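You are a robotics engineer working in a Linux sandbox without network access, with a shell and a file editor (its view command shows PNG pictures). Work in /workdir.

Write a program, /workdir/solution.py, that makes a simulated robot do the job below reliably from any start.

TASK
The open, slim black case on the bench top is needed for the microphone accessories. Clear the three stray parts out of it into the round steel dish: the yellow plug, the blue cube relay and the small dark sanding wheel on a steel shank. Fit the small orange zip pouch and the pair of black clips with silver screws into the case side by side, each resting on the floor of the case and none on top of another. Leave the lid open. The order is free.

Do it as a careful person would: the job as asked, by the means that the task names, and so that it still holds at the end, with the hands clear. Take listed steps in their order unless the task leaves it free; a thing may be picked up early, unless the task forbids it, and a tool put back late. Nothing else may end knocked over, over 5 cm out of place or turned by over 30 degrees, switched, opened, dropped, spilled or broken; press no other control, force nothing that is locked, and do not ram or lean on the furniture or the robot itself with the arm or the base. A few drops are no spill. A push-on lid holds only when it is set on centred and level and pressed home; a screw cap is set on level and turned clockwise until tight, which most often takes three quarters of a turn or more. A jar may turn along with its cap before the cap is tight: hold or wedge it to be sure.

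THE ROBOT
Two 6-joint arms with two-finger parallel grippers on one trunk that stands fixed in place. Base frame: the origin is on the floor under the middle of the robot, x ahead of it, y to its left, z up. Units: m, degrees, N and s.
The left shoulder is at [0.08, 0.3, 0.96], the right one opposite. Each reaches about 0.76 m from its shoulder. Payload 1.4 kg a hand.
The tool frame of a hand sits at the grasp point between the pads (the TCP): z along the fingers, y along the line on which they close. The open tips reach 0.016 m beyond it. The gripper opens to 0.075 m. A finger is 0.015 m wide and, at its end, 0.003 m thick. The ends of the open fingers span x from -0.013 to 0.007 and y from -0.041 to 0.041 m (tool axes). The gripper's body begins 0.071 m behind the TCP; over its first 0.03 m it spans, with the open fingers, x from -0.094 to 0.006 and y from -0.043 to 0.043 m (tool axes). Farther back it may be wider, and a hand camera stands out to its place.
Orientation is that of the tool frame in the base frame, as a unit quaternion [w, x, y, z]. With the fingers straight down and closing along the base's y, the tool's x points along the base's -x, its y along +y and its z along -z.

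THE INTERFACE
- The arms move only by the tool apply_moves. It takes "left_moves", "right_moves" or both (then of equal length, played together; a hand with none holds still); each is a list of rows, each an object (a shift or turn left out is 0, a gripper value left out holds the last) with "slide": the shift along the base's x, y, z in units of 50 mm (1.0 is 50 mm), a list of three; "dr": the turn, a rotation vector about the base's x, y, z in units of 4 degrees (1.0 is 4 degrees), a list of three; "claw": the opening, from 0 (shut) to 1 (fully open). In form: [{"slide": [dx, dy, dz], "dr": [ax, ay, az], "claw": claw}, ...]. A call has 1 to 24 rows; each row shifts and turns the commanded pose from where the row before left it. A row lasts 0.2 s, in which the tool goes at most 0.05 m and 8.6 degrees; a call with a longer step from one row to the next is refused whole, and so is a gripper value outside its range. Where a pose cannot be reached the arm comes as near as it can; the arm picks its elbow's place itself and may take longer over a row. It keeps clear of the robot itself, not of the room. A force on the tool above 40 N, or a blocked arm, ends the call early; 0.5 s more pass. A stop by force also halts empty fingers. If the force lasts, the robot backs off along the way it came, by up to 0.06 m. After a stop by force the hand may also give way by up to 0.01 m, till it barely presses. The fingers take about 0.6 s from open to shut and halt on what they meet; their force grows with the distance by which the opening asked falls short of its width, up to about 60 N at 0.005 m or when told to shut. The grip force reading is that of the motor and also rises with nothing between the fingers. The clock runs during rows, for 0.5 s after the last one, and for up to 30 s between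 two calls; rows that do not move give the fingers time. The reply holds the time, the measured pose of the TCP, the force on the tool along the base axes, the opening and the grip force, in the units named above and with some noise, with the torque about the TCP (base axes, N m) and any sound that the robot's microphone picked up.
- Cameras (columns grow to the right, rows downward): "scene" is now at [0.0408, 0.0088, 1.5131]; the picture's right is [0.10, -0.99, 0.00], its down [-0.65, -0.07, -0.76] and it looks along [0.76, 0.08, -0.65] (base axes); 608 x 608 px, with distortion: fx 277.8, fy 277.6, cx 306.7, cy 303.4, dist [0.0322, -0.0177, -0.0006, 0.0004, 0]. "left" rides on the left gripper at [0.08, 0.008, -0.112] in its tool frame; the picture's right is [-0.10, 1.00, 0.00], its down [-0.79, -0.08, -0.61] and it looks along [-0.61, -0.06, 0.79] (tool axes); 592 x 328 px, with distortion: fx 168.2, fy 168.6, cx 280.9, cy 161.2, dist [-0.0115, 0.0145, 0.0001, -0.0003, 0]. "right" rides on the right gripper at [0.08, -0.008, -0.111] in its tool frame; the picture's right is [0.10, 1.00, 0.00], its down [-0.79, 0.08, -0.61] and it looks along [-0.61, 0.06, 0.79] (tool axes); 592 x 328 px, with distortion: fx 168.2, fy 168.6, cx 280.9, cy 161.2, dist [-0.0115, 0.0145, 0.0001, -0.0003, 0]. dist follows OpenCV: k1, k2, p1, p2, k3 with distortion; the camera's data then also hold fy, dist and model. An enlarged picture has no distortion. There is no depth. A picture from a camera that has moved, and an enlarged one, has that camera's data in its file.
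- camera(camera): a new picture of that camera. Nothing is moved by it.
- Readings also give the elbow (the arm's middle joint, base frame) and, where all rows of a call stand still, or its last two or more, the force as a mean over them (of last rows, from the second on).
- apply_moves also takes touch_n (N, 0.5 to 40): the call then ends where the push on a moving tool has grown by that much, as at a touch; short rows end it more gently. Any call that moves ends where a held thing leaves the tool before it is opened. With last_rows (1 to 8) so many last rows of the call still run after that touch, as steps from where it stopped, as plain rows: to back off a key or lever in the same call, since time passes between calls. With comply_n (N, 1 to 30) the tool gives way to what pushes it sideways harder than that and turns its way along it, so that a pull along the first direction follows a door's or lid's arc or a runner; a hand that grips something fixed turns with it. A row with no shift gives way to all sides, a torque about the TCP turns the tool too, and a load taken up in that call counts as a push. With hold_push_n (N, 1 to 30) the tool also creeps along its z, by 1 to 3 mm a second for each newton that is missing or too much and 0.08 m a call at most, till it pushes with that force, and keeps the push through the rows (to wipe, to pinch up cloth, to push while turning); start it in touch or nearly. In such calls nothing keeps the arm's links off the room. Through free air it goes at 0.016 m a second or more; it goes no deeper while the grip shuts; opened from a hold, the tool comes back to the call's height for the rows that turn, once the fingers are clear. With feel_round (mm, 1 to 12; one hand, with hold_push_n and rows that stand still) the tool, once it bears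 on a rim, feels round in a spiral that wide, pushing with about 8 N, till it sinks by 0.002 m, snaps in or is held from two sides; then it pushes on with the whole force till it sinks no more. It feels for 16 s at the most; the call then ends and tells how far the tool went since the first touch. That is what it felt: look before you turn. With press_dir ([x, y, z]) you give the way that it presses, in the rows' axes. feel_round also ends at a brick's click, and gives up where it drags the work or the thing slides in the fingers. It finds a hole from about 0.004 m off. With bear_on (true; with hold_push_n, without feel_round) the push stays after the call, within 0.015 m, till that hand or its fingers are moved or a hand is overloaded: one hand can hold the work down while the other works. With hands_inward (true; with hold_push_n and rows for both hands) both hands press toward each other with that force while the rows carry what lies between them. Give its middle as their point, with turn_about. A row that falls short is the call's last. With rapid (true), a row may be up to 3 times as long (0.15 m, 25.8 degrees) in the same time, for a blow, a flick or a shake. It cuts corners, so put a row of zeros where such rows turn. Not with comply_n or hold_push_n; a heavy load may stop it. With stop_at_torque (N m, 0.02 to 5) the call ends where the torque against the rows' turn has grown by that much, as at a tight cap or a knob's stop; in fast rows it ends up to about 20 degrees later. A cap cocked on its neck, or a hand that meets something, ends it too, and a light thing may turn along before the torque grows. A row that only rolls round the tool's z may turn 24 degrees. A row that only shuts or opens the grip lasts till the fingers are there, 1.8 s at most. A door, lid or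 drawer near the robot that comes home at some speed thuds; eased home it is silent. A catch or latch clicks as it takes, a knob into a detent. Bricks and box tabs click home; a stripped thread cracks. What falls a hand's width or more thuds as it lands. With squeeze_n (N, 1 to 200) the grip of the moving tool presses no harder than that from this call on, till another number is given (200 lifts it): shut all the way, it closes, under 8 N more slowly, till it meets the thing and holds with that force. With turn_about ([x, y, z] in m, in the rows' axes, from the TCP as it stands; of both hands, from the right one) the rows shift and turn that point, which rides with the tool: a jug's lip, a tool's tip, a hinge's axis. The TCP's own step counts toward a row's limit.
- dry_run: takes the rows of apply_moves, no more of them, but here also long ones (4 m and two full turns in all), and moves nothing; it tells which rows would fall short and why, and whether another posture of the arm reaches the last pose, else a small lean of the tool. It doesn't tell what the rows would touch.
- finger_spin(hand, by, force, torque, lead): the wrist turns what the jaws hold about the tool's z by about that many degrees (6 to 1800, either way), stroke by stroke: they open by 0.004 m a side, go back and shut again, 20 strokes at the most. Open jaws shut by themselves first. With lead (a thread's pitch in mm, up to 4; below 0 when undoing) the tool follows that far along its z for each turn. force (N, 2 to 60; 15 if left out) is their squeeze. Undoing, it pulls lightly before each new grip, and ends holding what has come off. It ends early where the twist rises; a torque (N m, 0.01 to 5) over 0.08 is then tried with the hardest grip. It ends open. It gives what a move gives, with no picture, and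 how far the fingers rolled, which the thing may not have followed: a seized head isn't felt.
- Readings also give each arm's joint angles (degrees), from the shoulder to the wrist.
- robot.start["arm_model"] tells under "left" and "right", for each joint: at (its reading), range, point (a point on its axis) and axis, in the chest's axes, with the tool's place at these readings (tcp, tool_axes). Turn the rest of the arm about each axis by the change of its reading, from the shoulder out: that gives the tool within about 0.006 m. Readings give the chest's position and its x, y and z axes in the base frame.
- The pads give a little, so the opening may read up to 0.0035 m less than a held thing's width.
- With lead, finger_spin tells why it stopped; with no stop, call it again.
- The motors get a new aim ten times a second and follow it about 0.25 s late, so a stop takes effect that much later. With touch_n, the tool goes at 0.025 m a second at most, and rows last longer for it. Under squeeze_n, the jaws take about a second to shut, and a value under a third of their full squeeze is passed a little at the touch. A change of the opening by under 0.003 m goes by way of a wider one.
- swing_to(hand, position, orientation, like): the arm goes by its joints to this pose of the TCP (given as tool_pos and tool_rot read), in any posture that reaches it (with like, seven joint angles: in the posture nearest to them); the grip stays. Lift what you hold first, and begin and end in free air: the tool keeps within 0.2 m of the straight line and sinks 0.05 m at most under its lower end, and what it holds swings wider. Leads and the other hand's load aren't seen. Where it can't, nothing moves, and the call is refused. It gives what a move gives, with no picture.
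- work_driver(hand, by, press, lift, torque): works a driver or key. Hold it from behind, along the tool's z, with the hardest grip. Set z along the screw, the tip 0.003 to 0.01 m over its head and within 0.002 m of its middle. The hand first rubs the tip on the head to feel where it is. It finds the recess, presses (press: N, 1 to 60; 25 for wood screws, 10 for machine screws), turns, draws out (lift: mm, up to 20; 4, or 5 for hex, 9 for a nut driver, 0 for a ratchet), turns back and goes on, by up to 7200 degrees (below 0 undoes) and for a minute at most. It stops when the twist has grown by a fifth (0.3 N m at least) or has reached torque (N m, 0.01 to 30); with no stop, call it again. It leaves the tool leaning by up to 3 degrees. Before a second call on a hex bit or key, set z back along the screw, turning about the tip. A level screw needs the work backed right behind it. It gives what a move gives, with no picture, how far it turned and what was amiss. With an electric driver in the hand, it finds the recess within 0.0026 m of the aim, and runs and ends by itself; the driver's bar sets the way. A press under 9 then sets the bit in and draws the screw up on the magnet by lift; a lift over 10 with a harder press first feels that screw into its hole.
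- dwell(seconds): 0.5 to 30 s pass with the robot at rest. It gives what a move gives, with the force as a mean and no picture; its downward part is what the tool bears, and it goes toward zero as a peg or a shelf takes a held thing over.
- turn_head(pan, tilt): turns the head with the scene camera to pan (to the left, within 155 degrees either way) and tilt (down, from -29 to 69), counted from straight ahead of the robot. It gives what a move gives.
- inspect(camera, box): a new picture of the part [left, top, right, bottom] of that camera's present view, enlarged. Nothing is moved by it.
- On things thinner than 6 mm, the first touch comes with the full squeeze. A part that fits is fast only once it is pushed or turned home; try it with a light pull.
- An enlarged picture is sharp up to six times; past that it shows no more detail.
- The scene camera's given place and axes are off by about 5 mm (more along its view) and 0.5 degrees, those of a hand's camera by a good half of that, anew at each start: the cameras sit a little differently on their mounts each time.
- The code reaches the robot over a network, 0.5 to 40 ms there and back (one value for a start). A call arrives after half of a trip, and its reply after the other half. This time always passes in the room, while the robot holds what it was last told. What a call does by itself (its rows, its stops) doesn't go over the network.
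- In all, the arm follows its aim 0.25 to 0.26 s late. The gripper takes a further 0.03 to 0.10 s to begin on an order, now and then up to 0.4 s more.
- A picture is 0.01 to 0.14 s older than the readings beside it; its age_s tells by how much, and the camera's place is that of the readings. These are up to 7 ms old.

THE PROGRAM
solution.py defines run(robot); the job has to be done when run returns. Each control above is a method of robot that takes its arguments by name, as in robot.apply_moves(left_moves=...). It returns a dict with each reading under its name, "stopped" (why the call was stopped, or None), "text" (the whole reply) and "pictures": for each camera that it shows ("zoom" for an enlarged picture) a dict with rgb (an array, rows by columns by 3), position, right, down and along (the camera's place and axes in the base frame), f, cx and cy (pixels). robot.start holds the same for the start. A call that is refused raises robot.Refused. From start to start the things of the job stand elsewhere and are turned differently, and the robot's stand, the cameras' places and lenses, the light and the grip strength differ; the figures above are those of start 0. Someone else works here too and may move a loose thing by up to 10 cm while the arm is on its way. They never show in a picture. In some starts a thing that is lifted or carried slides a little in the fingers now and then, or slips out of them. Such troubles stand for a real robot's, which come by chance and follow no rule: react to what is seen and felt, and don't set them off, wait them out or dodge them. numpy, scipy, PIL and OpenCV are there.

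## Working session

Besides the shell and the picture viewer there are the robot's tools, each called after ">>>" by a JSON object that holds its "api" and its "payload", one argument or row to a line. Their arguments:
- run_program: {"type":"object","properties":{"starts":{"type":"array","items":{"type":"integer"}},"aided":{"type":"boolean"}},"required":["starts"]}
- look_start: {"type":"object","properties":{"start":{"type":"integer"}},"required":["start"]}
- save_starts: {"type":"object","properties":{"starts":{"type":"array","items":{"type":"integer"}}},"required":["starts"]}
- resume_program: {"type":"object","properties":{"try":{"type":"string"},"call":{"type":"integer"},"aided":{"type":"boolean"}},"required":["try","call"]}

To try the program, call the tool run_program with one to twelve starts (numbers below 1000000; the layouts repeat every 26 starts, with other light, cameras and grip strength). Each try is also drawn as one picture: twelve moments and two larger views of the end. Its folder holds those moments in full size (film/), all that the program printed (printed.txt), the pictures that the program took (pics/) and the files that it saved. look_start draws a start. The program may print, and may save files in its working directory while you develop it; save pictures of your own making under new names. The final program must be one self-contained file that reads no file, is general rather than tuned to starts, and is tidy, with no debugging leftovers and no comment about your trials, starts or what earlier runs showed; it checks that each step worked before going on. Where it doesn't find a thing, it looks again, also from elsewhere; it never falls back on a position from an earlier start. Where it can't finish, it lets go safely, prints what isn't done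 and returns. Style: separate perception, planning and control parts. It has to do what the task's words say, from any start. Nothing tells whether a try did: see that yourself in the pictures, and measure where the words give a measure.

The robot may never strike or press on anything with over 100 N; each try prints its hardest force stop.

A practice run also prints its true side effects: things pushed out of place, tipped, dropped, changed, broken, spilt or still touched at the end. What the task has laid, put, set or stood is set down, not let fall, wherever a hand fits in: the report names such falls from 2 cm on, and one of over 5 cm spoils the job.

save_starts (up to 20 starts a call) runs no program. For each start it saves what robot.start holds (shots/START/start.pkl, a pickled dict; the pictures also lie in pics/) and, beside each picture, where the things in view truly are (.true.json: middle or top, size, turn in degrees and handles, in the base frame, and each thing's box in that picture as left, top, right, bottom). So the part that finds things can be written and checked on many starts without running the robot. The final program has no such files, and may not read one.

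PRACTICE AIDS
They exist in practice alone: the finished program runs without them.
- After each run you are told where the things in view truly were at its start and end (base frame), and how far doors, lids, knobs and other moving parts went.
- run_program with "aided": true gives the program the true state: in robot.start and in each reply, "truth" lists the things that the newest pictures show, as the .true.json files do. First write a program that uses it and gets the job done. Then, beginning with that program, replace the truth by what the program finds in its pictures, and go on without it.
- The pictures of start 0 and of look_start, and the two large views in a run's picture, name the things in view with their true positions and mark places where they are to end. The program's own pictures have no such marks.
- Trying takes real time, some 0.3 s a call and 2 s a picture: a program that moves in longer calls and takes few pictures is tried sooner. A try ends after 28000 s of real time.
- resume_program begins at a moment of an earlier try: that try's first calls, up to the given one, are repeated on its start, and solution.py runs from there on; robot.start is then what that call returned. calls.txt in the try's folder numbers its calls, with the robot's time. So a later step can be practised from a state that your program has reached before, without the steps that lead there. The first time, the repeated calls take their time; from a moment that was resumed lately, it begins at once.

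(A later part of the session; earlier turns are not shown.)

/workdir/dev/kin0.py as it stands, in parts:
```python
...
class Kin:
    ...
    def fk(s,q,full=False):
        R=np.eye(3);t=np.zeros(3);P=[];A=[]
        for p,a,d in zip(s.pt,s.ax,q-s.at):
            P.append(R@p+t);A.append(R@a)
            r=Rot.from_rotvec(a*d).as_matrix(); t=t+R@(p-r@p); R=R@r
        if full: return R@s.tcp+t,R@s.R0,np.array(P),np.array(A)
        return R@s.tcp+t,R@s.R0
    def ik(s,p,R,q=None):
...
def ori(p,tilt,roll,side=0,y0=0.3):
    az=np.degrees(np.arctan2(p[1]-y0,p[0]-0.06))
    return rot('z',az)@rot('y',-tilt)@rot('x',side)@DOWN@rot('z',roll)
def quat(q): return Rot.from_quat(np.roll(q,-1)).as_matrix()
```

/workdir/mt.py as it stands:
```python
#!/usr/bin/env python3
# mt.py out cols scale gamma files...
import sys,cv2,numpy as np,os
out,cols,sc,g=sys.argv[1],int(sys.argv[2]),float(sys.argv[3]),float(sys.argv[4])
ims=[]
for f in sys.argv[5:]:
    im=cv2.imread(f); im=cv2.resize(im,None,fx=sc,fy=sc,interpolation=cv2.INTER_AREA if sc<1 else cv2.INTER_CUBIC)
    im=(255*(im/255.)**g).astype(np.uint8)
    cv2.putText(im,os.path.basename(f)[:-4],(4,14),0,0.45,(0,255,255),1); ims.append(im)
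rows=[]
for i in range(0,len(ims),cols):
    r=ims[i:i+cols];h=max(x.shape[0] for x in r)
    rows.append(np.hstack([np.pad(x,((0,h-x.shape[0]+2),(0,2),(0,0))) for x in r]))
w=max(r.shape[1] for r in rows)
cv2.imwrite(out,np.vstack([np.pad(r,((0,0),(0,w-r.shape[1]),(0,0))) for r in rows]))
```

```bash
cd /workdir; cat > dev/ex3.py <<'E'
LOG=[]
POSES=[((0.42,0.22,1.03),25,0,0),((0.44,0.05,1.05),30,-70,0),((0.56,0.0,1.05),48,-70,0),((0.56,0.05,1.06),48,0,0),((0.56,0.15,1.05),35,70,0),((0.42,0.0,1.05),30,70,0),((0.38,0.0,0.93),10,0,0),((0.36,0.2,0.93),0,0,0)]
def run(robot):
    def call(name,**k):
        r=getattr(robot,name)(**k); LOG.append((name,k,r)); return r
    LOG.append(('start',{},robot.start))
    S={}
    for h in('left','right'):
        K=Kin(robot.start['arm_model'][h],np.array(robot.start['chest position']))
        S[h]=dict(K=K,p=np.array(robot.start[h+'_tool_pos']),R=quat(robot.start[h+'_tool_rot']),q=K.at)
    def go(h,p,t,ro,si):
        st=S[h];K=st['K'];sg=1 if h=='left' else -1
        p=np.array(p)*[1,sg,1];R=ori(p,t,ro*sg,si*sg,0.3*sg)
        q,e=K.ik(np.array(p),R,st['q'])
        n=int(np.ceil(max(np.degrees(abs(q-st['q']).max())/5,1)))
        rows=[]
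        for i in range(1,n+1):
            x,r=K.fk(st['q']+(q-st['q'])*i/n)
            rows.append({'slide':((x-st['p'])/0.05).tolist(),'dr':(Rot.from_matrix(r@st['R'].T).as_rotvec(degrees=True)/4).tolist()}); st['p'],st['R']=x,r
        st['q']=q; rows.append({'slide':[0,0,0]})
        for i in range(0,len(rows),24): r=call('apply_moves',**{h+'_moves':rows[i:i+24]})
    for h in S: go(h,(0.28,0.45,0.98),15,0,0)
    call('turn_head',pan=3,tilt=48)
    call('camera',camera='scene')
    for u in (150,300): call('inspect',camera='scene',box=[u,215,u+155,370])
    for h in S:
        for i,a in enumerate(POSES):
            go(h,*a); call('camera',camera=h)
            if i in(1,5):
                c=LOG[-1][2]['pictures'][h]; call('inspect',camera=h,box=[int(c['cx']-70),int(c['cy']-50),int(c['cx']+70),int(c['cy']+28)])
        go(h,(0.28,0.45,0.98),15,0,0)
    pickle.dump(LOG,open('log.pkl','wb'))
E
cat dev/kin0.py dev/ex3.py > solution.py; python3 -c "
from solution import *
d=pickle.load(open('shots/0/start.pkl','rb'));K=Kin(d['arm_model']['left'],np.array(d['chest position']))
for p,t,r,s in POSES+[((0.28,0.45,0.98),15,0,0)]:
    q,e=K.ik(np.array(p),ori(p,t,r,s)); print(p,np.degrees(q).round(),round(e,4))
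for s in range(0,40,4):
    d=pickle.load(open(f'shots/{s}/start.pkl','rb'));print([(c['rgb'].shape,c['f'],c['cx'],c['cy'],c['dist'][:2].tolist()) for c in list(d['pictures'].values())[:2]])
"
```

```text
(0.42, 0.22, 1.03) [13.  8. 85. 62. 90.  0.] 0.0
(0.44, 0.05, 1.05) [27. 19. 72. 59. 87. 65.] 0.0
(0.56, 0.0, 1.05) [26. 34. 60. 38. 86. 67.] 0.0
(0.56, 0.05, 1.06) [27. 34. 52. 46. 90.  0.] 0.0
(0.56, 0.15, 1.05) [ 22.  31.  57.  57.  93. -66.] 0.0
(0.42, 0.0, 1.05) [ 46.  22.  68.  60.  93. -65.] 0.0
(0.38, 0.0, 0.93) [43. 40. 62. 69. 90.  0.] 0.0
(0.36, 0.2, 0.93) [18. 20. 92. 68. 90.  0.] 0.0
(0.28, 0.45, 0.98) [-34.  -6. 109.  61.  90.   0.] 0.0
[((608, 608, 3), 277.8, 306.7, 303.4, [0.0322, -0.0177]), ((328, 592, 3), 168.2, 280.9, 161.2, [-0.0115, 0.0145])]
[((608, 608, 3), 274.5, 306.7, 303.4, [0.0322, -0.0177]), ((328, 592, 3), 168.2, 280.9, 161.2, [-0.0115, 0.0145])]
[((608, 608, 3), 293.4, 306.7, 303.4, [0.0322, -0.0177]), ((328, 592, 3), 168.2, 280.9, 161.2, [-0.0115, 0.0145])]
[((608, 608, 3), 320.2, 306.7, 303.4, [0.0322, -0.0177]), ((328, 592, 3), 168.2, 280.9, 161.2, [-0.0115, 0.0145])]
[((608, 608, 3), 274.7, 306.7, 303.4, [0.0322, -0.0177]), ((328, 592, 3), 168.2, 280.9, 161.2, [-0.0115, 0.0145])]
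[((608, 608, 3), 269.7, 306.7, 303.4, [0.0322, -0.0177]), ((328, 592, 3), 168.2, 280.9, 161.2, [-0.0115, 0.0145])]
[((608, 608, 3), 284.2, 306.7, 303.4, [0.0322, -0.0177]), ((328, 592, 3), 168.2, 280.9, 161.2, [-0.0115, 0.0145])]
[((608, 608, 3), 274.7, 306.7, 303.4, [0.0322, -0.0177]), ((328, 592, 3), 168.2, 280.9, 161.2, [-0.0115, 0.0145])]
[((608, 608, 3), 263.2, 306.7, 303.4, [0.0322, -0.0177]), ((328, 592, 3), 168.2, 280.9, 161.2, [-0.0115, 0.0145])]
[((608, 608, 3), 271.4, 306.7, 303.4, [0.0322, -0.0177]), ((328, 592, 3), 168.2, 280.9, 161.2, [-0.0115, 0.0145])]
```

```bash
cd /workdir; python3 - <<'E'
s=open('dev/ex3.py').read()
s=s.replace("""    call('camera',camera='scene')
    for u in (150,300): call('inspect',camera='scene',box=[u,215,u+155,370])
""","""    c=call('camera',camera='scene')['pictures']['scene'];f=c['f']
    for u in (-.60,-.04): call('inspect',camera='scene',box=[int(c['cx']+u*f),int(c['cy']-.33*f),int(c['cx']+(u+.57)*f),int(c['cy']+.24*f)])
""")
open('dev/ex3.py','w').write(s)
E
cat dev/kin0.py dev/ex3.py > solution.py
```

```text
(no output)
```

>>> {"api": "run_program", "payload": {
  "starts": [3,5,10,11,12,13,15,20,21,22,24,25],
  "aided": true
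}}

```text
start 3: the program ran to its end; ended at 55 s after 44 calls; force stops 0; side effects: none; picture: runs/005_start3/film.png
truly, at the start (base frame, m): flap wheel middle [0.62, 0.171, 0.864], turned -93.0 degrees; steel parts dish middle [0.513, -0.004, 0.861], turned 177.0 degrees; relay middle [0.629, 0.239, 0.867], turned -93.0 degrees; power connector middle [0.632, 0.293, 0.861], turned -93.0 degrees; zip pouch middle [0.51, 0.34, 0.851], turned 159.0 degrees; microphone case top [0.654, 0.247, 0.854], turned -94.0 degrees; microphone clip middle [0.506, 0.164, 0.853], turned -59.0 degrees; microphone clip middle [0.511, 0.246, 0.853], turned -45.0 degrees; microphone case middle [0.654, 0.247, 0.855], turned -94.0 degrees; borescope case right catch middle [0.553, 0.538, 0.873], turned to -0.0 degrees (shut 0.0, open 85.0); tool case middle [0.589, -0.455, 0.655], turned -88.0 degrees; microphone case lid middle [0.744, 0.24, 0.929], turned to 99.8 degrees (shut 0.0, open 100.0); tool case middle [0.589, -0.455, 0.615], turned -89.0 degrees; tool case middle [0.589, -0.455, 0.575], turned -90.0 degrees; zip pouch middle [0.6, -0.255, 0.54], turned -90.0 degrees; parts box middle [0.59, -0.07, 0.615], turned -92.0 degrees
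truly, at the end (base frame, m): flap wheel middle [0.62, 0.171, 0.864], turned -93.0 degrees; steel parts dish middle [0.513, -0.004, 0.861], turned 177.0 degrees; relay middle [0.629, 0.239, 0.867], turned -93.0 degrees; power connector middle [0.632, 0.293, 0.861], turned -93.0 degrees; zip pouch middle [0.51, 0.34, 0.851], turned 159.0 degrees; microphone case top [0.654, 0.247, 0.854], turned -94.0 degrees; microphone clip middle [0.506, 0.164, 0.853], turned -59.0 degrees; microphone clip middle [0.511, 0.246, 0.853], turned -45.0 degrees; borescope case right catch middle [0.553, 0.538, 0.873], turned to -0.0 degrees (shut 0.0, open 85.0); borescope case left catch middle [0.553, 0.682, 0.873], turned to -0.0 degrees (shut 0.0, open 85.0); microphone case middle [0.654, 0.247, 0.855], turned -94.0 degrees; tool case middle [0.589, -0.455, 0.655], turned -88.0 degrees
truly, parts that move: borescope case right catch turns from 0 (shut) to 85 (open) degrees: -0 at the start, -0 to -0 on the way, -0 at the end; microphone case lid turns from 0 (shut) to 100 (open) degrees: 99.8 at the start, 99.8 to 99.8 on the way, 99.8 at the end; borescope case left catch turns from 0 (shut) to 85 (open) degrees: -0 at the start, -0 to -0 on the way, -0 at the end

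start 5: the program ran to its end; ended at 55 s after 44 calls; force stops 0; side effects: none; picture: runs/005_start5/film.png
truly, at the start (base frame, m): steel parts dish middle [0.57, -0.178, 0.861], turned -36.0 degrees; power connector middle [0.697, 0.04, 0.861], turned 93.0 degrees; zip pouch middle [0.501, 0.241, 0.851], turned -28.0 degrees; microphone clip middle [0.528, 0.017, 0.853], turned -165.0 degrees; microphone clip middle [0.513, 0.113, 0.853], turned 168.0 degrees; borescope case right catch middle [0.553, 0.438, 0.873], turned to -0.0 degrees (shut 0.0, open 85.0); microphone case lid middle [0.579, 0.079, 0.929], turned to 100.0 degrees (shut 0.0, open 100.0); borescope case left catch middle [0.553, 0.582, 0.873], turned to -0.0 degrees (shut 0.0, open 85.0); microphone case middle [0.669, 0.083, 0.855], turned 92.0 degrees; parts box middle [0.59, -0.17, 0.615], turned -92.0 degrees; borescope case middle [0.718, 0.51, 0.867], turned -90.0 degrees; tool case middle [0.589, -0.555, 0.655], turned -88.0 degrees; zip pouch middle [0.6, -0.355, 0.54], turned -90.0 degrees; borescope middle [0.708, 0.512, 0.868], turned -87.0 degrees; tool case middle [0.589, -0.555, 0.615], turned -89.0 degrees; zip pouch middle [0.79, 0.48, 0.866], turned -88.0 degrees
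truly, at the end (base frame, m): steel parts dish middle [0.57, -0.178, 0.861], turned -36.0 degrees; power connector middle [0.697, 0.04, 0.861], turned 93.0 degrees; zip pouch middle [0.501, 0.241, 0.851], turned -28.0 degrees; microphone clip middle [0.528, 0.017, 0.853], turned -165.0 degrees; microphone clip middle [0.513, 0.113, 0.853], turned 168.0 degrees; borescope case right catch middle [0.553, 0.438, 0.873], turned to -0.0 degrees (shut 0.0, open 85.0); borescope case left catch middle [0.553, 0.582, 0.873], turned to -0.0 degrees (shut 0.0, open 85.0)
truly, parts that move: borescope case right catch turns from 0 (shut) to 85 (open) degrees: -0 at the start, -0 to -0 on the way, -0 at the end; microphone case lid turns from 0 (shut) to 100 (open) degrees: 100 at the start, 100 to 100 on the way, 100 at the end; borescope case left catch turns from 0 (shut) to 85 (open) degrees: -0 at the start, -0 to -0 on the way, -0 at the end

start 10: the program ran to its end; ended at 56 s after 44 calls; force stops 0; side effects: none; picture: runs/005_start10/film.png
truly, at the start (base frame, m): steel parts dish middle [0.616, -0.104, 0.861], turned 104.0 degrees; power connector middle [0.667, 0.165, 0.861], turned 99.0 degrees; zip pouch middle [0.487, 0.33, 0.851], turned -112.0 degrees; microphone clip middle [0.489, 0.097, 0.853], turned 162.0 degrees; microphone clip middle [0.481, 0.175, 0.853], turned -74.0 degrees; microphone case lid middle [0.546, 0.194, 0.929], turned to 100.0 degrees (shut 0.0, open 100.0); borescope case right catch middle [0.553, 0.488, 0.873], turned to -0.0 degrees (shut 0.0, open 85.0); microphone case middle [0.635, 0.206, 0.855], turned 98.0 degrees; tool case middle [0.589, -0.505, 0.655], turned -88.0 degrees;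 borescope case left catch middle [0.553, 0.632, 0.873], turned to -0.0 degrees (shut 0.0, open 85.0); parts box middle [0.59, -0.12, 0.615], turned -92.0 degrees; tool case middle [0.589, -0.505, 0.615], turned -89.0 degrees; zip pouch middle [0.6, -0.305, 0.54], turned -90.0 degrees; borescope case middle [0.718, 0.56, 0.867], turned -90.0 degrees; tool case middle [0.589, -0.505, 0.575], turned -90.0 degrees; borescope middle [0.708, 0.562, 0.868], turned -87.0 degrees
truly, at the end (base frame, m): steel parts dish middle [0.616, -0.104, 0.861], turned 104.0 degrees; zip pouch middle [0.487, 0.33, 0.851], turned -112.0 degrees; microphone clip middle [0.489, 0.097, 0.853], turned 162.0 degrees; microphone clip middle [0.481, 0.175, 0.853], turned -74.0 degrees; borescope case right catch middle [0.553, 0.488, 0.873], turned to -0.0 degrees (shut 0.0, open 85.0); borescope case left catch middle [0.553, 0.632, 0.873], turned to -0.0 degrees (shut 0.0, open 85.0); microphone case lid middle [0.546, 0.194, 0.929], turned to 100.0 degrees (shut 0.0, open 100.0)
truly, parts that move: microphone case lid turns from 0 (shut) to 100 (open) degrees: 100 at the start, 100 to 100 on the way, 100 at the end; borescope case right catch turns from 0 (shut) to 85 (open) degrees: -0 at the start, -0 to -0 on the way, -0 at the end; borescope case left catch turns from 0 (shut) to 85 (open) degrees: -0 at the start, -0 to -0 on the way, -0 at the end

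start 11: the program ran to its end; ended at 56 s after 44 calls; force stops 0; side effects: none; picture: runs/005_start11/film.png
truly, at the start (base frame, m): flap wheel middle [0.64, 0.123, 0.865], turned -90.0 degrees; steel parts dish middle [0.569, -0.171, 0.861], turned 148.0 degrees; relay middle [0.64, 0.19, 0.867], turned -90.0 degrees; power connector middle [0.64, 0.245, 0.861], turned -90.0 degrees; zip pouch middle [0.49, 0.319, 0.851], turned 100.0 degrees; microphone case top [0.665, 0.2, 0.854], turned -91.0 degrees; microphone clip middle [0.542, 0.123, 0.853], turned 43.0 degrees; microphone clip middle [0.552, 0.2, 0.853], turned -87.0 degrees; borescope case right catch middle [0.553, 0.488, 0.873], turned to -0.0 degrees (shut 0.0, open 85.0); microphone case middle [0.665, 0.2, 0.855], turned -91.0 degrees; tool case middle [0.589, -0.505, 0.655], turned -88.0 degrees; borescope case left catch middle [0.553, 0.632, 0.873], turned to -0.0 degrees (shut 0.0, open 85.0); microphone case lid middle [0.755, 0.198, 0.929], turned to 100.0 degrees (shut 0.0, open 100.0); parts box middle [0.59, -0.12, 0.615], turned -92.0 degrees; tool case middle [0.589, -0.505, 0.615], turned -89.0 degrees; zip pouch middle [0.6, -0.305, 0.54], turned -90.0 degrees
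truly, at the end (base frame, m): flap wheel middle [0.64, 0.123, 0.865], turned -90.0 degrees; steel parts dish middle [0.569, -0.171, 0.861], turned 148.0 degrees; relay middle [0.64, 0.19, 0.867], turned -90.0 degrees; power connector middle [0.64, 0.245, 0.861], turned -90.0 degrees; zip pouch middle [0.49, 0.319, 0.851], turned 100.0 degrees; microphone case top [0.665, 0.2, 0.854], turned -91.0 degrees; microphone clip middle [0.542, 0.123, 0.853], turned 43.0 degrees; microphone clip middle [0.552, 0.2, 0.853], turned -87.0 degrees; borescope case right catch middle [0.553, 0.488, 0.873], turned to -0.0 degrees (shut 0.0, open 85.0); borescope case left catch middle [0.553, 0.632, 0.873], turned to -0.0 degrees (shut 0.0, open 85.0)
truly, parts that move: borescope case right catch turns from 0 (shut) to 85 (open) degrees: -0 at the start, -0 to -0 on the way, -0 at the end; borescope case left catch turns from 0 (shut) to 85 (open) degrees: -0 at the start, -0 to -0 on the way, -0 at the end; microphone case lid turns from 0 (shut) to 100 (open) degrees: 100 at the start, 100 to 100 on the way, 100 at the end

start 12: the program ran to its end; ended at 55 s after 44 calls; force stops 0; side effects: none; picture: runs/005_start12/film.png
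truly, at the start (base frame, m): flap wheel middle [0.64, 0.173, 0.865], turned -90.0 degrees; steel parts dish middle [0.608, -0.101, 0.861], turned 11.0 degrees; relay middle [0.64, 0.24, 0.867], turned -90.0 degrees; power connector middle [0.64, 0.295, 0.861], turned -90.0 degrees; zip pouch middle [0.5, 0.362, 0.851], turned 93.0 degrees; microphone case top [0.665, 0.25, 0.854], turned -91.0 degrees; microphone clip middle [0.492, 0.157, 0.853], turned -12.0 degrees; microphone clip middle [0.468, 0.233, 0.853], turned -88.0 degrees; microphone case middle [0.665, 0.25, 0.855], turned -91.0 degrees; borescope case right catch middle [0.553, 0.538, 0.873], turned to -0.0 degrees (shut 0.0, open 85.0); tool case middle [0.589, -0.455, 0.655], turned -88.0 degrees; microphone case lid middle [0.755, 0.248, 0.929], turned to 100.0 degrees (shut 0.0, open 100.0); tool case middle [0.589, -0.455, 0.615], turned -89.0 degrees; tool case middle [0.589, -0.455, 0.575], turned -90.0 degrees; zip pouch middle [0.6, -0.255, 0.54], turned -90.0 degrees; parts box middle [0.59, -0.07, 0.615], turned -92.0 degrees
truly, at the end (base frame, m): flap wheel middle [0.64, 0.173, 0.865], turned -90.0 degrees; steel parts dish middle [0.608, -0.101, 0.861], turned 11.0 degrees; relay middle [0.64, 0.24, 0.867], turned -90.0 degrees; power connector middle [0.64, 0.295, 0.861], turned -90.0 degrees; zip pouch middle [0.5, 0.362, 0.851], turned 93.0 degrees; microphone case top [0.665, 0.25, 0.854], turned -91.0 degrees; microphone clip middle [0.492, 0.157, 0.853], turned -12.0 degrees; microphone clip middle [0.468, 0.233, 0.853], turned -88.0 degrees; borescope case right catch middle [0.553, 0.538, 0.873], turned to -0.0 degrees (shut 0.0, open 85.0); borescope case left catch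 middle [0.553, 0.682, 0.873], turned to -0.0 degrees (shut 0.0, open 85.0); microphone case middle [0.665, 0.25, 0.855], turned -91.0 degrees; tool case middle [0.589, -0.455, 0.655], turned -88.0 degrees
truly, parts that move: borescope case right catch turns from 0 (shut) to 85 (open) degrees: -0 at the start, -0 to -0 on the way, -0 at the end; microphone case lid turns from 0 (shut) to 100 (open) degrees: 100 at the start, 100 to 100 on the way, 100 at the end; borescope case left catch turns from 0 (shut) to 85 (open) degrees: -0 at the start, -0 to -0 on the way, -0 at the end

start 13: the program ran to its end; ended at 55 s after 44 calls; force stops 0; side effects: none; picture: runs/005_start13/film.png
truly, at the start (base frame, m): flap wheel middle [0.771, 0.208, 0.865], turned -6.0 degrees; steel parts dish middle [0.629, -0.013, 0.861], turned -6.0 degrees; relay middle [0.703, 0.215, 0.867], turned -6.0 degrees; power connector middle [0.649, 0.221, 0.861], turned -6.0 degrees; zip pouch middle [0.503, 0.309, 0.851], turned 78.0 degrees; microphone case top [0.696, 0.241, 0.854], turned -7.0 degrees; microphone clip middle [0.522, 0.118, 0.853], turned 175.0 degrees; microphone clip middle [0.477, 0.198, 0.853], turned 62.0 degrees; borescope case right catch middle [0.553, 0.488, 0.873], turned to -0.0 degrees (shut 0.0, open 85.0); microphone case middle [0.696, 0.241, 0.855], turned -7.0 degrees; microphone case lid middle [0.707, 0.331, 0.929], turned to 100.0 degrees (shut 0.0, open 100.0); tool case middle [0.589, -0.505, 0.655], turned -88.0 degrees; borescope case left catch middle [0.553, 0.632, 0.873], turned to -0.0 degrees (shut 0.0, open 85.0); parts box middle [0.59, -0.12, 0.615], turned -92.0 degrees; tool case middle [0.589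, -0.505, 0.615], turned -89.0 degrees; zip pouch middle [0.6, -0.305, 0.54], turned -90.0 degrees
truly, at the end (base frame, m): flap wheel middle [0.771, 0.208, 0.865], turned -6.0 degrees; steel parts dish middle [0.629, -0.013, 0.861], turned -6.0 degrees; relay middle [0.703, 0.215, 0.867], turned -6.0 degrees; power connector middle [0.649, 0.221, 0.861], turned -6.0 degrees; zip pouch middle [0.503, 0.309, 0.851], turned 78.0 degrees; microphone case top [0.696, 0.241, 0.854], turned -7.0 degrees; microphone clip middle [0.522, 0.118, 0.853], turned 175.0 degrees; microphone clip middle [0.477, 0.198, 0.853], turned 62.0 degrees; borescope case right catch middle [0.553, 0.488, 0.873], turned to -0.0 degrees (shut 0.0, open 85.0); borescope case left catch middle [0.553, 0.632, 0.873], turned to -0.0 degrees (shut 0.0, open 85.0); microphone case lid middle [0.707, 0.331, 0.929], turned to 100.0 degrees (shut 0.0, open 100.0)
truly, parts that move: borescope case right catch turns from 0 (shut) to 85 (open) degrees: -0 at the start, -0 to -0 on the way, -0 at the end; microphone case lid turns from 0 (shut) to 100 (open) degrees: 100 at the start, 100 to 100 on the way, 100 at the end; borescope case left catch turns from 0 (shut) to 85 (open) degrees: -0 at the start, -0 to -0 on the way, -0 at the end

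start 15: the program ran to its end; ended at 55 s after 44 calls; force stops 0; side effects: none; picture: runs/005_start15/film.png
truly, at the start (base frame, m): flap wheel middle [0.679, 0.244, 0.865], turned 80.0 degrees; steel parts dish middle [0.637, -0.103, 0.861], turned 14.0 degrees; relay middle [0.667, 0.178, 0.867], turned 80.0 degrees; power connector middle [0.658, 0.123, 0.861], turned 80.0 degrees; zip pouch middle [0.505, 0.302, 0.851], turned -104.0 degrees; microphone case top [0.641, 0.172, 0.854], turned 79.0 degrees; microphone clip middle [0.496, 0.08, 0.853], turned -156.0 degrees; microphone clip middle [0.481, 0.188, 0.853], turned 131.0 degrees; microphone case lid middle [0.552, 0.189, 0.929], turned to 100.0 degrees (shut 0.0, open 100.0); borescope case right catch middle [0.553, 0.488, 0.873], turned to -0.0 degrees (shut 0.0, open 85.0); microphone case middle [0.641, 0.172, 0.855], turned 79.0 degrees; tool case middle [0.589, -0.505, 0.655], turned -88.0 degrees; borescope case left catch middle [0.553, 0.632, 0.873], turned to -0.0 degrees (shut 0.0, open 85.0); parts box middle [0.59, -0.12, 0.615], turned -92.0 degrees; tool case middle [0.589, -0.505, 0.615], turned -89.0 degrees; zip pouch middle [0.6, -0.305, 0.54], turned -90.0 degrees
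truly, at the end (base frame, m): steel parts dish middle [0.637, -0.103, 0.861], turned 14.0 degrees; relay middle [0.667, 0.178, 0.867], turned 80.0 degrees; zip pouch middle [0.505, 0.302, 0.851], turned -104.0 degrees; microphone clip middle [0.496, 0.08, 0.853], turned -156.0 degrees; microphone clip middle [0.481, 0.188, 0.853], turned 131.0 degrees; borescope case right catch middle [0.553, 0.488, 0.873], turned to -0.0 degrees (shut 0.0, open 85.0); borescope case left catch middle [0.553, 0.632, 0.873], turned to -0.0 degrees (shut 0.0, open 85.0); microphone case lid middle [0.552, 0.189, 0.929], turned to 100.0 degrees (shut 0.0, open 100.0); tool case middle [0.589, -0.505, 0.655], turned -88.0 degrees
truly, parts that move: microphone case lid turns from 0 (shut) to 100 (open) degrees: 100 at the start, 100 to 100 on the way, 100 at the end; borescope case right catch turns from 0 (shut) to 85 (open) degrees: -0 at the start, -0 to -0 on the way, -0 at the end; borescope case left catch turns from 0 (shut) to 85 (open) degrees: -0 at the start, -0 to -0 on the way, -0 at the end

start 20: the program ran to its end; ended at 56 s after 44 calls; force stops 0; side effects: none; picture: runs/005_start20/film.png
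truly, at the start (base frame, m): steel parts dish middle [0.574, -0.152, 0.861], turned -6.0 degrees; power connector middle [0.684, 0.157, 0.861], turned 100.0 degrees; zip pouch middle [0.5, 0.281, 0.851], turned 13.0 degrees; microphone clip middle [0.504, 0.114, 0.853], turned -29.0 degrees; microphone clip middle [0.479, 0.22, 0.853], turned 6.0 degrees; microphone case lid middle [0.562, 0.182, 0.929], turned to 100.0 degrees (shut 0.0, open 100.0); borescope case right catch middle [0.553, 0.488, 0.873], turned to -0.0 degrees (shut 0.0, open 85.0); microphone case middle [0.651, 0.197, 0.855], turned 99.0 degrees; tool case middle [0.589, -0.505, 0.655], turned -88.0 degrees; borescope case left catch middle [0.553, 0.632, 0.873], turned to -0.0 degrees (shut 0.0, open 85.0); parts box middle [0.59, -0.12, 0.615], turned -92.0 degrees; tool case middle [0.589, -0.505, 0.615], turned -89.0 degrees; zip pouch middle [0.6, -0.305, 0.54], turned -90.0 degrees; borescope case middle [0.718, 0.56, 0.867], turned -90.0 degrees; tool case middle [0.589, -0.505, 0.575], turned -90.0 degrees; borescope middle [0.708, 0.562, 0.868], turned -87.0 degrees
truly, at the end (base frame, m): steel parts dish middle [0.574, -0.152, 0.861], turned -6.0 degrees; zip pouch middle [0.5, 0.281, 0.851], turned 13.0 degrees; microphone clip middle [0.504, 0.114, 0.853], turned -29.0 degrees; microphone clip middle [0.479, 0.22, 0.853], turned 6.0 degrees; borescope case right catch middle [0.553, 0.488, 0.873], turned to -0.0 degrees (shut 0.0, open 85.0); borescope case left catch middle [0.553, 0.632, 0.873], turned to -0.0 degrees (shut 0.0, open 85.0); microphone case lid middle [0.562, 0.182, 0.929], turned to 100.0 degrees (shut 0.0, open 100.0)
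truly, parts that move: microphone case lid turns from 0 (shut) to 100 (open) degrees: 100 at the start, 100 to 100 on the way, 100 at the end; borescope case right catch turns from 0 (shut) to 85 (open) degrees: -0 at the start, -0 to -0 on the way, -0 at the end; borescope case left catch turns from 0 (shut) to 85 (open) degrees: -0 at the start, -0 to -0 on the way, -0 at the end

start 21: the program ran to its end; ended at 56 s after 44 calls; force stops 0; side effects: none; picture: runs/005_start21/film.png
truly, at the start (base frame, m): flap wheel middle [0.64, 0.073, 0.865], turned -90.0 degrees; steel parts dish middle [0.525, -0.228, 0.861], turned -1.0 degrees; relay middle [0.64, 0.14, 0.867], turned -90.0 degrees; power connector middle [0.64, 0.195, 0.861], turned -90.0 degrees; zip pouch middle [0.519, 0.238, 0.851], turned 170.0 degrees; microphone case top [0.665, 0.15, 0.854], turned -91.0 degrees; microphone clip middle [0.549, 0.035, 0.853], turned -166.0 degrees; microphone clip middle [0.554, 0.165, 0.853], turned -15.0 degrees; borescope case right catch middle [0.553, 0.438, 0.873], turned to -0.0 degrees (shut 0.0, open 85.0); microphone case middle [0.665, 0.15, 0.855], turned -91.0 degrees; borescope case left catch middle [0.553, 0.582, 0.873], turned to -0.0 degrees (shut 0.0, open 85.0); parts box middle [0.59, -0.17, 0.615], turned -92.0 degrees; borescope case middle [0.718, 0.51, 0.867], turned -90.0 degrees; microphone case lid middle [0.755, 0.148, 0.929], turned to 100.0 degrees (shut 0.0, open 100.0); tool case middle [0.589, -0.555, 0.655], turned -88.0 degrees; zip pouch middle [0.6, -0.355, 0.54], turned -90.0 degrees
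truly, at the end (base frame, m): flap wheel middle [0.64, 0.073, 0.865], turned -90.0 degrees; steel parts dish middle [0.525, -0.228, 0.861], turned -1.0 degrees; relay middle [0.64, 0.14, 0.867], turned -90.0 degrees; power connector middle [0.64, 0.195, 0.861], turned -90.0 degrees; zip pouch middle [0.519, 0.238, 0.851], turned 170.0 degrees; microphone case top [0.665, 0.15, 0.854], turned -91.0 degrees; microphone clip middle [0.549, 0.035, 0.853], turned -166.0 degrees; microphone clip middle [0.554, 0.165, 0.853], turned -15.0 degrees; borescope case right catch middle [0.553, 0.438, 0.873], turned to -0.0 degrees (shut 0.0, open 85.0); borescope case left catch middle [0.553, 0.582, 0.873], turned to -0.0 degrees (shut 0.0, open 85.0)
truly, parts that move: borescope case right catch turns from 0 (shut) to 85 (open) degrees: -0 at the start, -0 to -0 on the way, -0 at the end; borescope case left catch turns from 0 (shut) to 85 (open) degrees: -0 at the start, -0 to -0 on the way, -0 at the end; microphone case lid turns from 0 (shut) to 100 (open) degrees: 100 at the start, 100 to 100 on the way, 100 at the end

start 22: the program ran to its end; ended at 57 s after 44 calls; force stops 0; side effects: none; picture: runs/005_start22/film.png
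truly, at the start (base frame, m): flap wheel middle [0.64, 0.173, 0.865], turned -90.0 degrees; steel parts dish middle [0.539, -0.019, 0.861], turned 50.0 degrees; relay middle [0.64, 0.24, 0.867], turned -90.0 degrees; power connector middle [0.64, 0.295, 0.861], turned -90.0 degrees; zip pouch middle [0.526, 0.378, 0.851], turned 112.0 degrees; microphone case top [0.665, 0.25, 0.854], turned -91.0 degrees; microphone clip middle [0.545, 0.175, 0.853], turned -169.0 degrees; microphone clip middle [0.54, 0.266, 0.853], turned -34.0 degrees; microphone case middle [0.665, 0.25, 0.855], turned -91.0 degrees; borescope case right catch middle [0.553, 0.538, 0.873], turned to -0.0 degrees (shut 0.0, open 85.0); tool case middle [0.589, -0.455, 0.655], turned -88.0 degrees; microphone case lid middle [0.755, 0.248, 0.929], turned to 100.0 degrees (shut 0.0, open 100.0); tool case middle [0.589, -0.455, 0.615], turned -89.0 degrees; tool case middle [0.589, -0.455, 0.575], turned -90.0 degrees; zip pouch middle [0.6, -0.255, 0.54], turned -90.0 degrees; parts box middle [0.59, -0.07, 0.615], turned -92.0 degrees
truly, at the end (base frame, m): flap wheel middle [0.64, 0.173, 0.865], turned -90.0 degrees; steel parts dish middle [0.539, -0.019, 0.861], turned 50.0 degrees; relay middle [0.64, 0.24, 0.867], turned -90.0 degrees; power connector middle [0.64, 0.295, 0.861], turned -90.0 degrees; zip pouch middle [0.526, 0.378, 0.851], turned 112.0 degrees; microphone case top [0.665, 0.25, 0.854], turned -91.0 degrees; microphone clip middle [0.545, 0.175, 0.853], turned -169.0 degrees; microphone clip middle [0.54, 0.266, 0.853], turned -34.0 degrees; borescope case right catch middle [0.553, 0.538, 0.873], turned to -0.0 degrees (shut 0.0, open 85.0); borescope case left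 catch middle [0.553, 0.682, 0.873], turned to -0.0 degrees (shut 0.0, open 85.0)
truly, parts that move: borescope case right catch turns from 0 (shut) to 85 (open) degrees: -0 at the start, -0 to -0 on the way, -0 at the end; microphone case lid turns from 0 (shut) to 100 (open) degrees: 100 at the start, 100 to 100 on the way, 100 at the end; borescope case left catch turns from 0 (shut) to 85 (open) degrees: -0 at the start, -0 to -0 on the way, -0 at the end

start 24: the program ran to its end; ended at 56 s after 44 calls; force stops 0; side effects: none; picture: runs/005_start24/film.png
truly, at the start (base frame, m): flap wheel middle [0.774, 0.129, 0.865], turned 4.0 degrees; steel parts dish middle [0.609, -0.166, 0.861], turned 132.0 degrees; relay middle [0.707, 0.124, 0.867], turned 4.0 degrees; power connector middle [0.652, 0.12, 0.861], turned 4.0 degrees; zip pouch middle [0.52, 0.25, 0.851], turned -90.0 degrees; microphone case top [0.695, 0.148, 0.854], turned 3.0 degrees; microphone clip middle [0.484, 0.048, 0.853], turned 163.0 degrees; microphone clip middle [0.491, 0.145, 0.853], turned -27.0 degrees; borescope case right catch middle [0.553, 0.438, 0.873], turned to -0.0 degrees (shut 0.0, open 85.0); microphone case lid middle [0.69, 0.238, 0.929], turned to 100.0 degrees (shut 0.0, open 100.0); borescope case left catch middle [0.553, 0.582, 0.873], turned to -0.0 degrees (shut 0.0, open 85.0); microphone case middle [0.695, 0.148, 0.855], turned 3.0 degrees; parts box middle [0.59, -0.17, 0.615], turned -92.0 degrees; borescope case middle [0.718, 0.51, 0.867], turned -90.0 degrees; tool case middle [0.589, -0.555, 0.655], turned -88.0 degrees; zip pouch middle [0.6, -0.355, 0.54], turned -90.0 degrees
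truly, at the end (base frame, m): flap wheel middle [0.774, 0.129, 0.865], turned 4.0 degrees; steel parts dish middle [0.609, -0.166, 0.861], turned 132.0 degrees; relay middle [0.707, 0.124, 0.867], turned 4.0 degrees; power connector middle [0.652, 0.12, 0.861], turned 4.0 degrees; zip pouch middle [0.52, 0.25, 0.851], turned -90.0 degrees; microphone case top [0.695, 0.148, 0.854], turned 3.0 degrees; microphone clip middle [0.484, 0.048, 0.853], turned 163.0 degrees; microphone clip middle [0.491, 0.145, 0.853], turned -27.0 degrees; borescope case right catch middle [0.553, 0.438, 0.873], turned to -0.0 degrees (shut 0.0, open 85.0); borescope case left catch middle [0.553, 0.582, 0.873], turned to -0.0 degrees (shut 0.0, open 85.0)
truly, parts that move: borescope case right catch turns from 0 (shut) to 85 (open) degrees: -0 at the start, -0 to -0 on the way, -0 at the end; microphone case lid turns from 0 (shut) to 100 (open) degrees: 100 at the start, 100 to 100 on the way, 100 at the end; borescope case left catch turns from 0 (shut) to 85 (open) degrees: -0 at the start, -0 to -0 on the way, -0 at the end

start 25: the program ran to its end; ended at 56 s after 44 calls; force stops 0; side effects: none; picture: runs/005_start25/film.png
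truly, at the start (base frame, m): flap wheel middle [0.774, 0.134, 0.865], turned 2.0 degrees; steel parts dish middle [0.537, -0.159, 0.861], turned -168.0 degrees; relay middle [0.707, 0.131, 0.867], turned 2.0 degrees; power connector middle [0.652, 0.129, 0.861], turned 2.0 degrees; zip pouch middle [0.518, 0.314, 0.851], turned 50.0 degrees; microphone case top [0.696, 0.156, 0.854], turned 1.0 degrees; microphone clip middle [0.496, 0.068, 0.853], turned -25.0 degrees; microphone clip middle [0.495, 0.219, 0.853], turned 24.0 degrees; borescope case right catch middle [0.553, 0.488, 0.873], turned to -0.0 degrees (shut 0.0, open 85.0); microphone case lid middle [0.694, 0.246, 0.929], turned to 100.0 degrees (shut 0.0, open 100.0); microphone case middle [0.696, 0.156, 0.855], turned 1.0 degrees; tool case middle [0.589, -0.505, 0.655], turned -88.0 degrees; borescope case left catch middle [0.553, 0.632, 0.873], turned to -0.0 degrees (shut 0.0, open 85.0); parts box middle [0.59, -0.12, 0.615], turned -92.0 degrees; tool case middle [0.589, -0.505, 0.615], turned -89.0 degrees; zip pouch middle [0.6, -0.305, 0.54], turned -90.0 degrees
truly, at the end (base frame, m): flap wheel middle [0.774, 0.134, 0.865], turned 2.0 degrees; steel parts dish middle [0.537, -0.159, 0.861], turned -168.0 degrees; relay middle [0.707, 0.131, 0.867], turned 2.0 degrees; power connector middle [0.652, 0.129, 0.861], turned 2.0 degrees; zip pouch middle [0.518, 0.314, 0.851], turned 50.0 degrees; microphone case top [0.696, 0.156, 0.854], turned 1.0 degrees; microphone clip middle [0.496, 0.068, 0.853], turned -25.0 degrees; microphone clip middle [0.495, 0.219, 0.853], turned 24.0 degrees; borescope case right catch middle [0.553, 0.488, 0.873], turned to -0.0 degrees (shut 0.0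, open 85.0); borescope case left catch middle [0.553, 0.632, 0.873], turned to -0.0 degrees (shut 0.0, open 85.0)
truly, parts that move: borescope case right catch turns from 0 (shut) to 85 (open) degrees: -0 at the start, -0 to -0 on the way, -0 at the end; microphone case lid turns from 0 (shut) to 100 (open) degrees: 100 at the start, 100 to 100 on the way, 100 at the end; borescope case left catch turns from 0 (shut) to 85 (open) degrees: -0 at the start, -0 to -0 on the way, -0 at the end
```

```bash
cd /workdir
./mt.py v/a.png 4 0.72 0.7 $(for s in 5 13 15 20 22 24; do ls runs/005_start$s/pics/*zoom.png | head -2; done)
```

```text
(no output)
```

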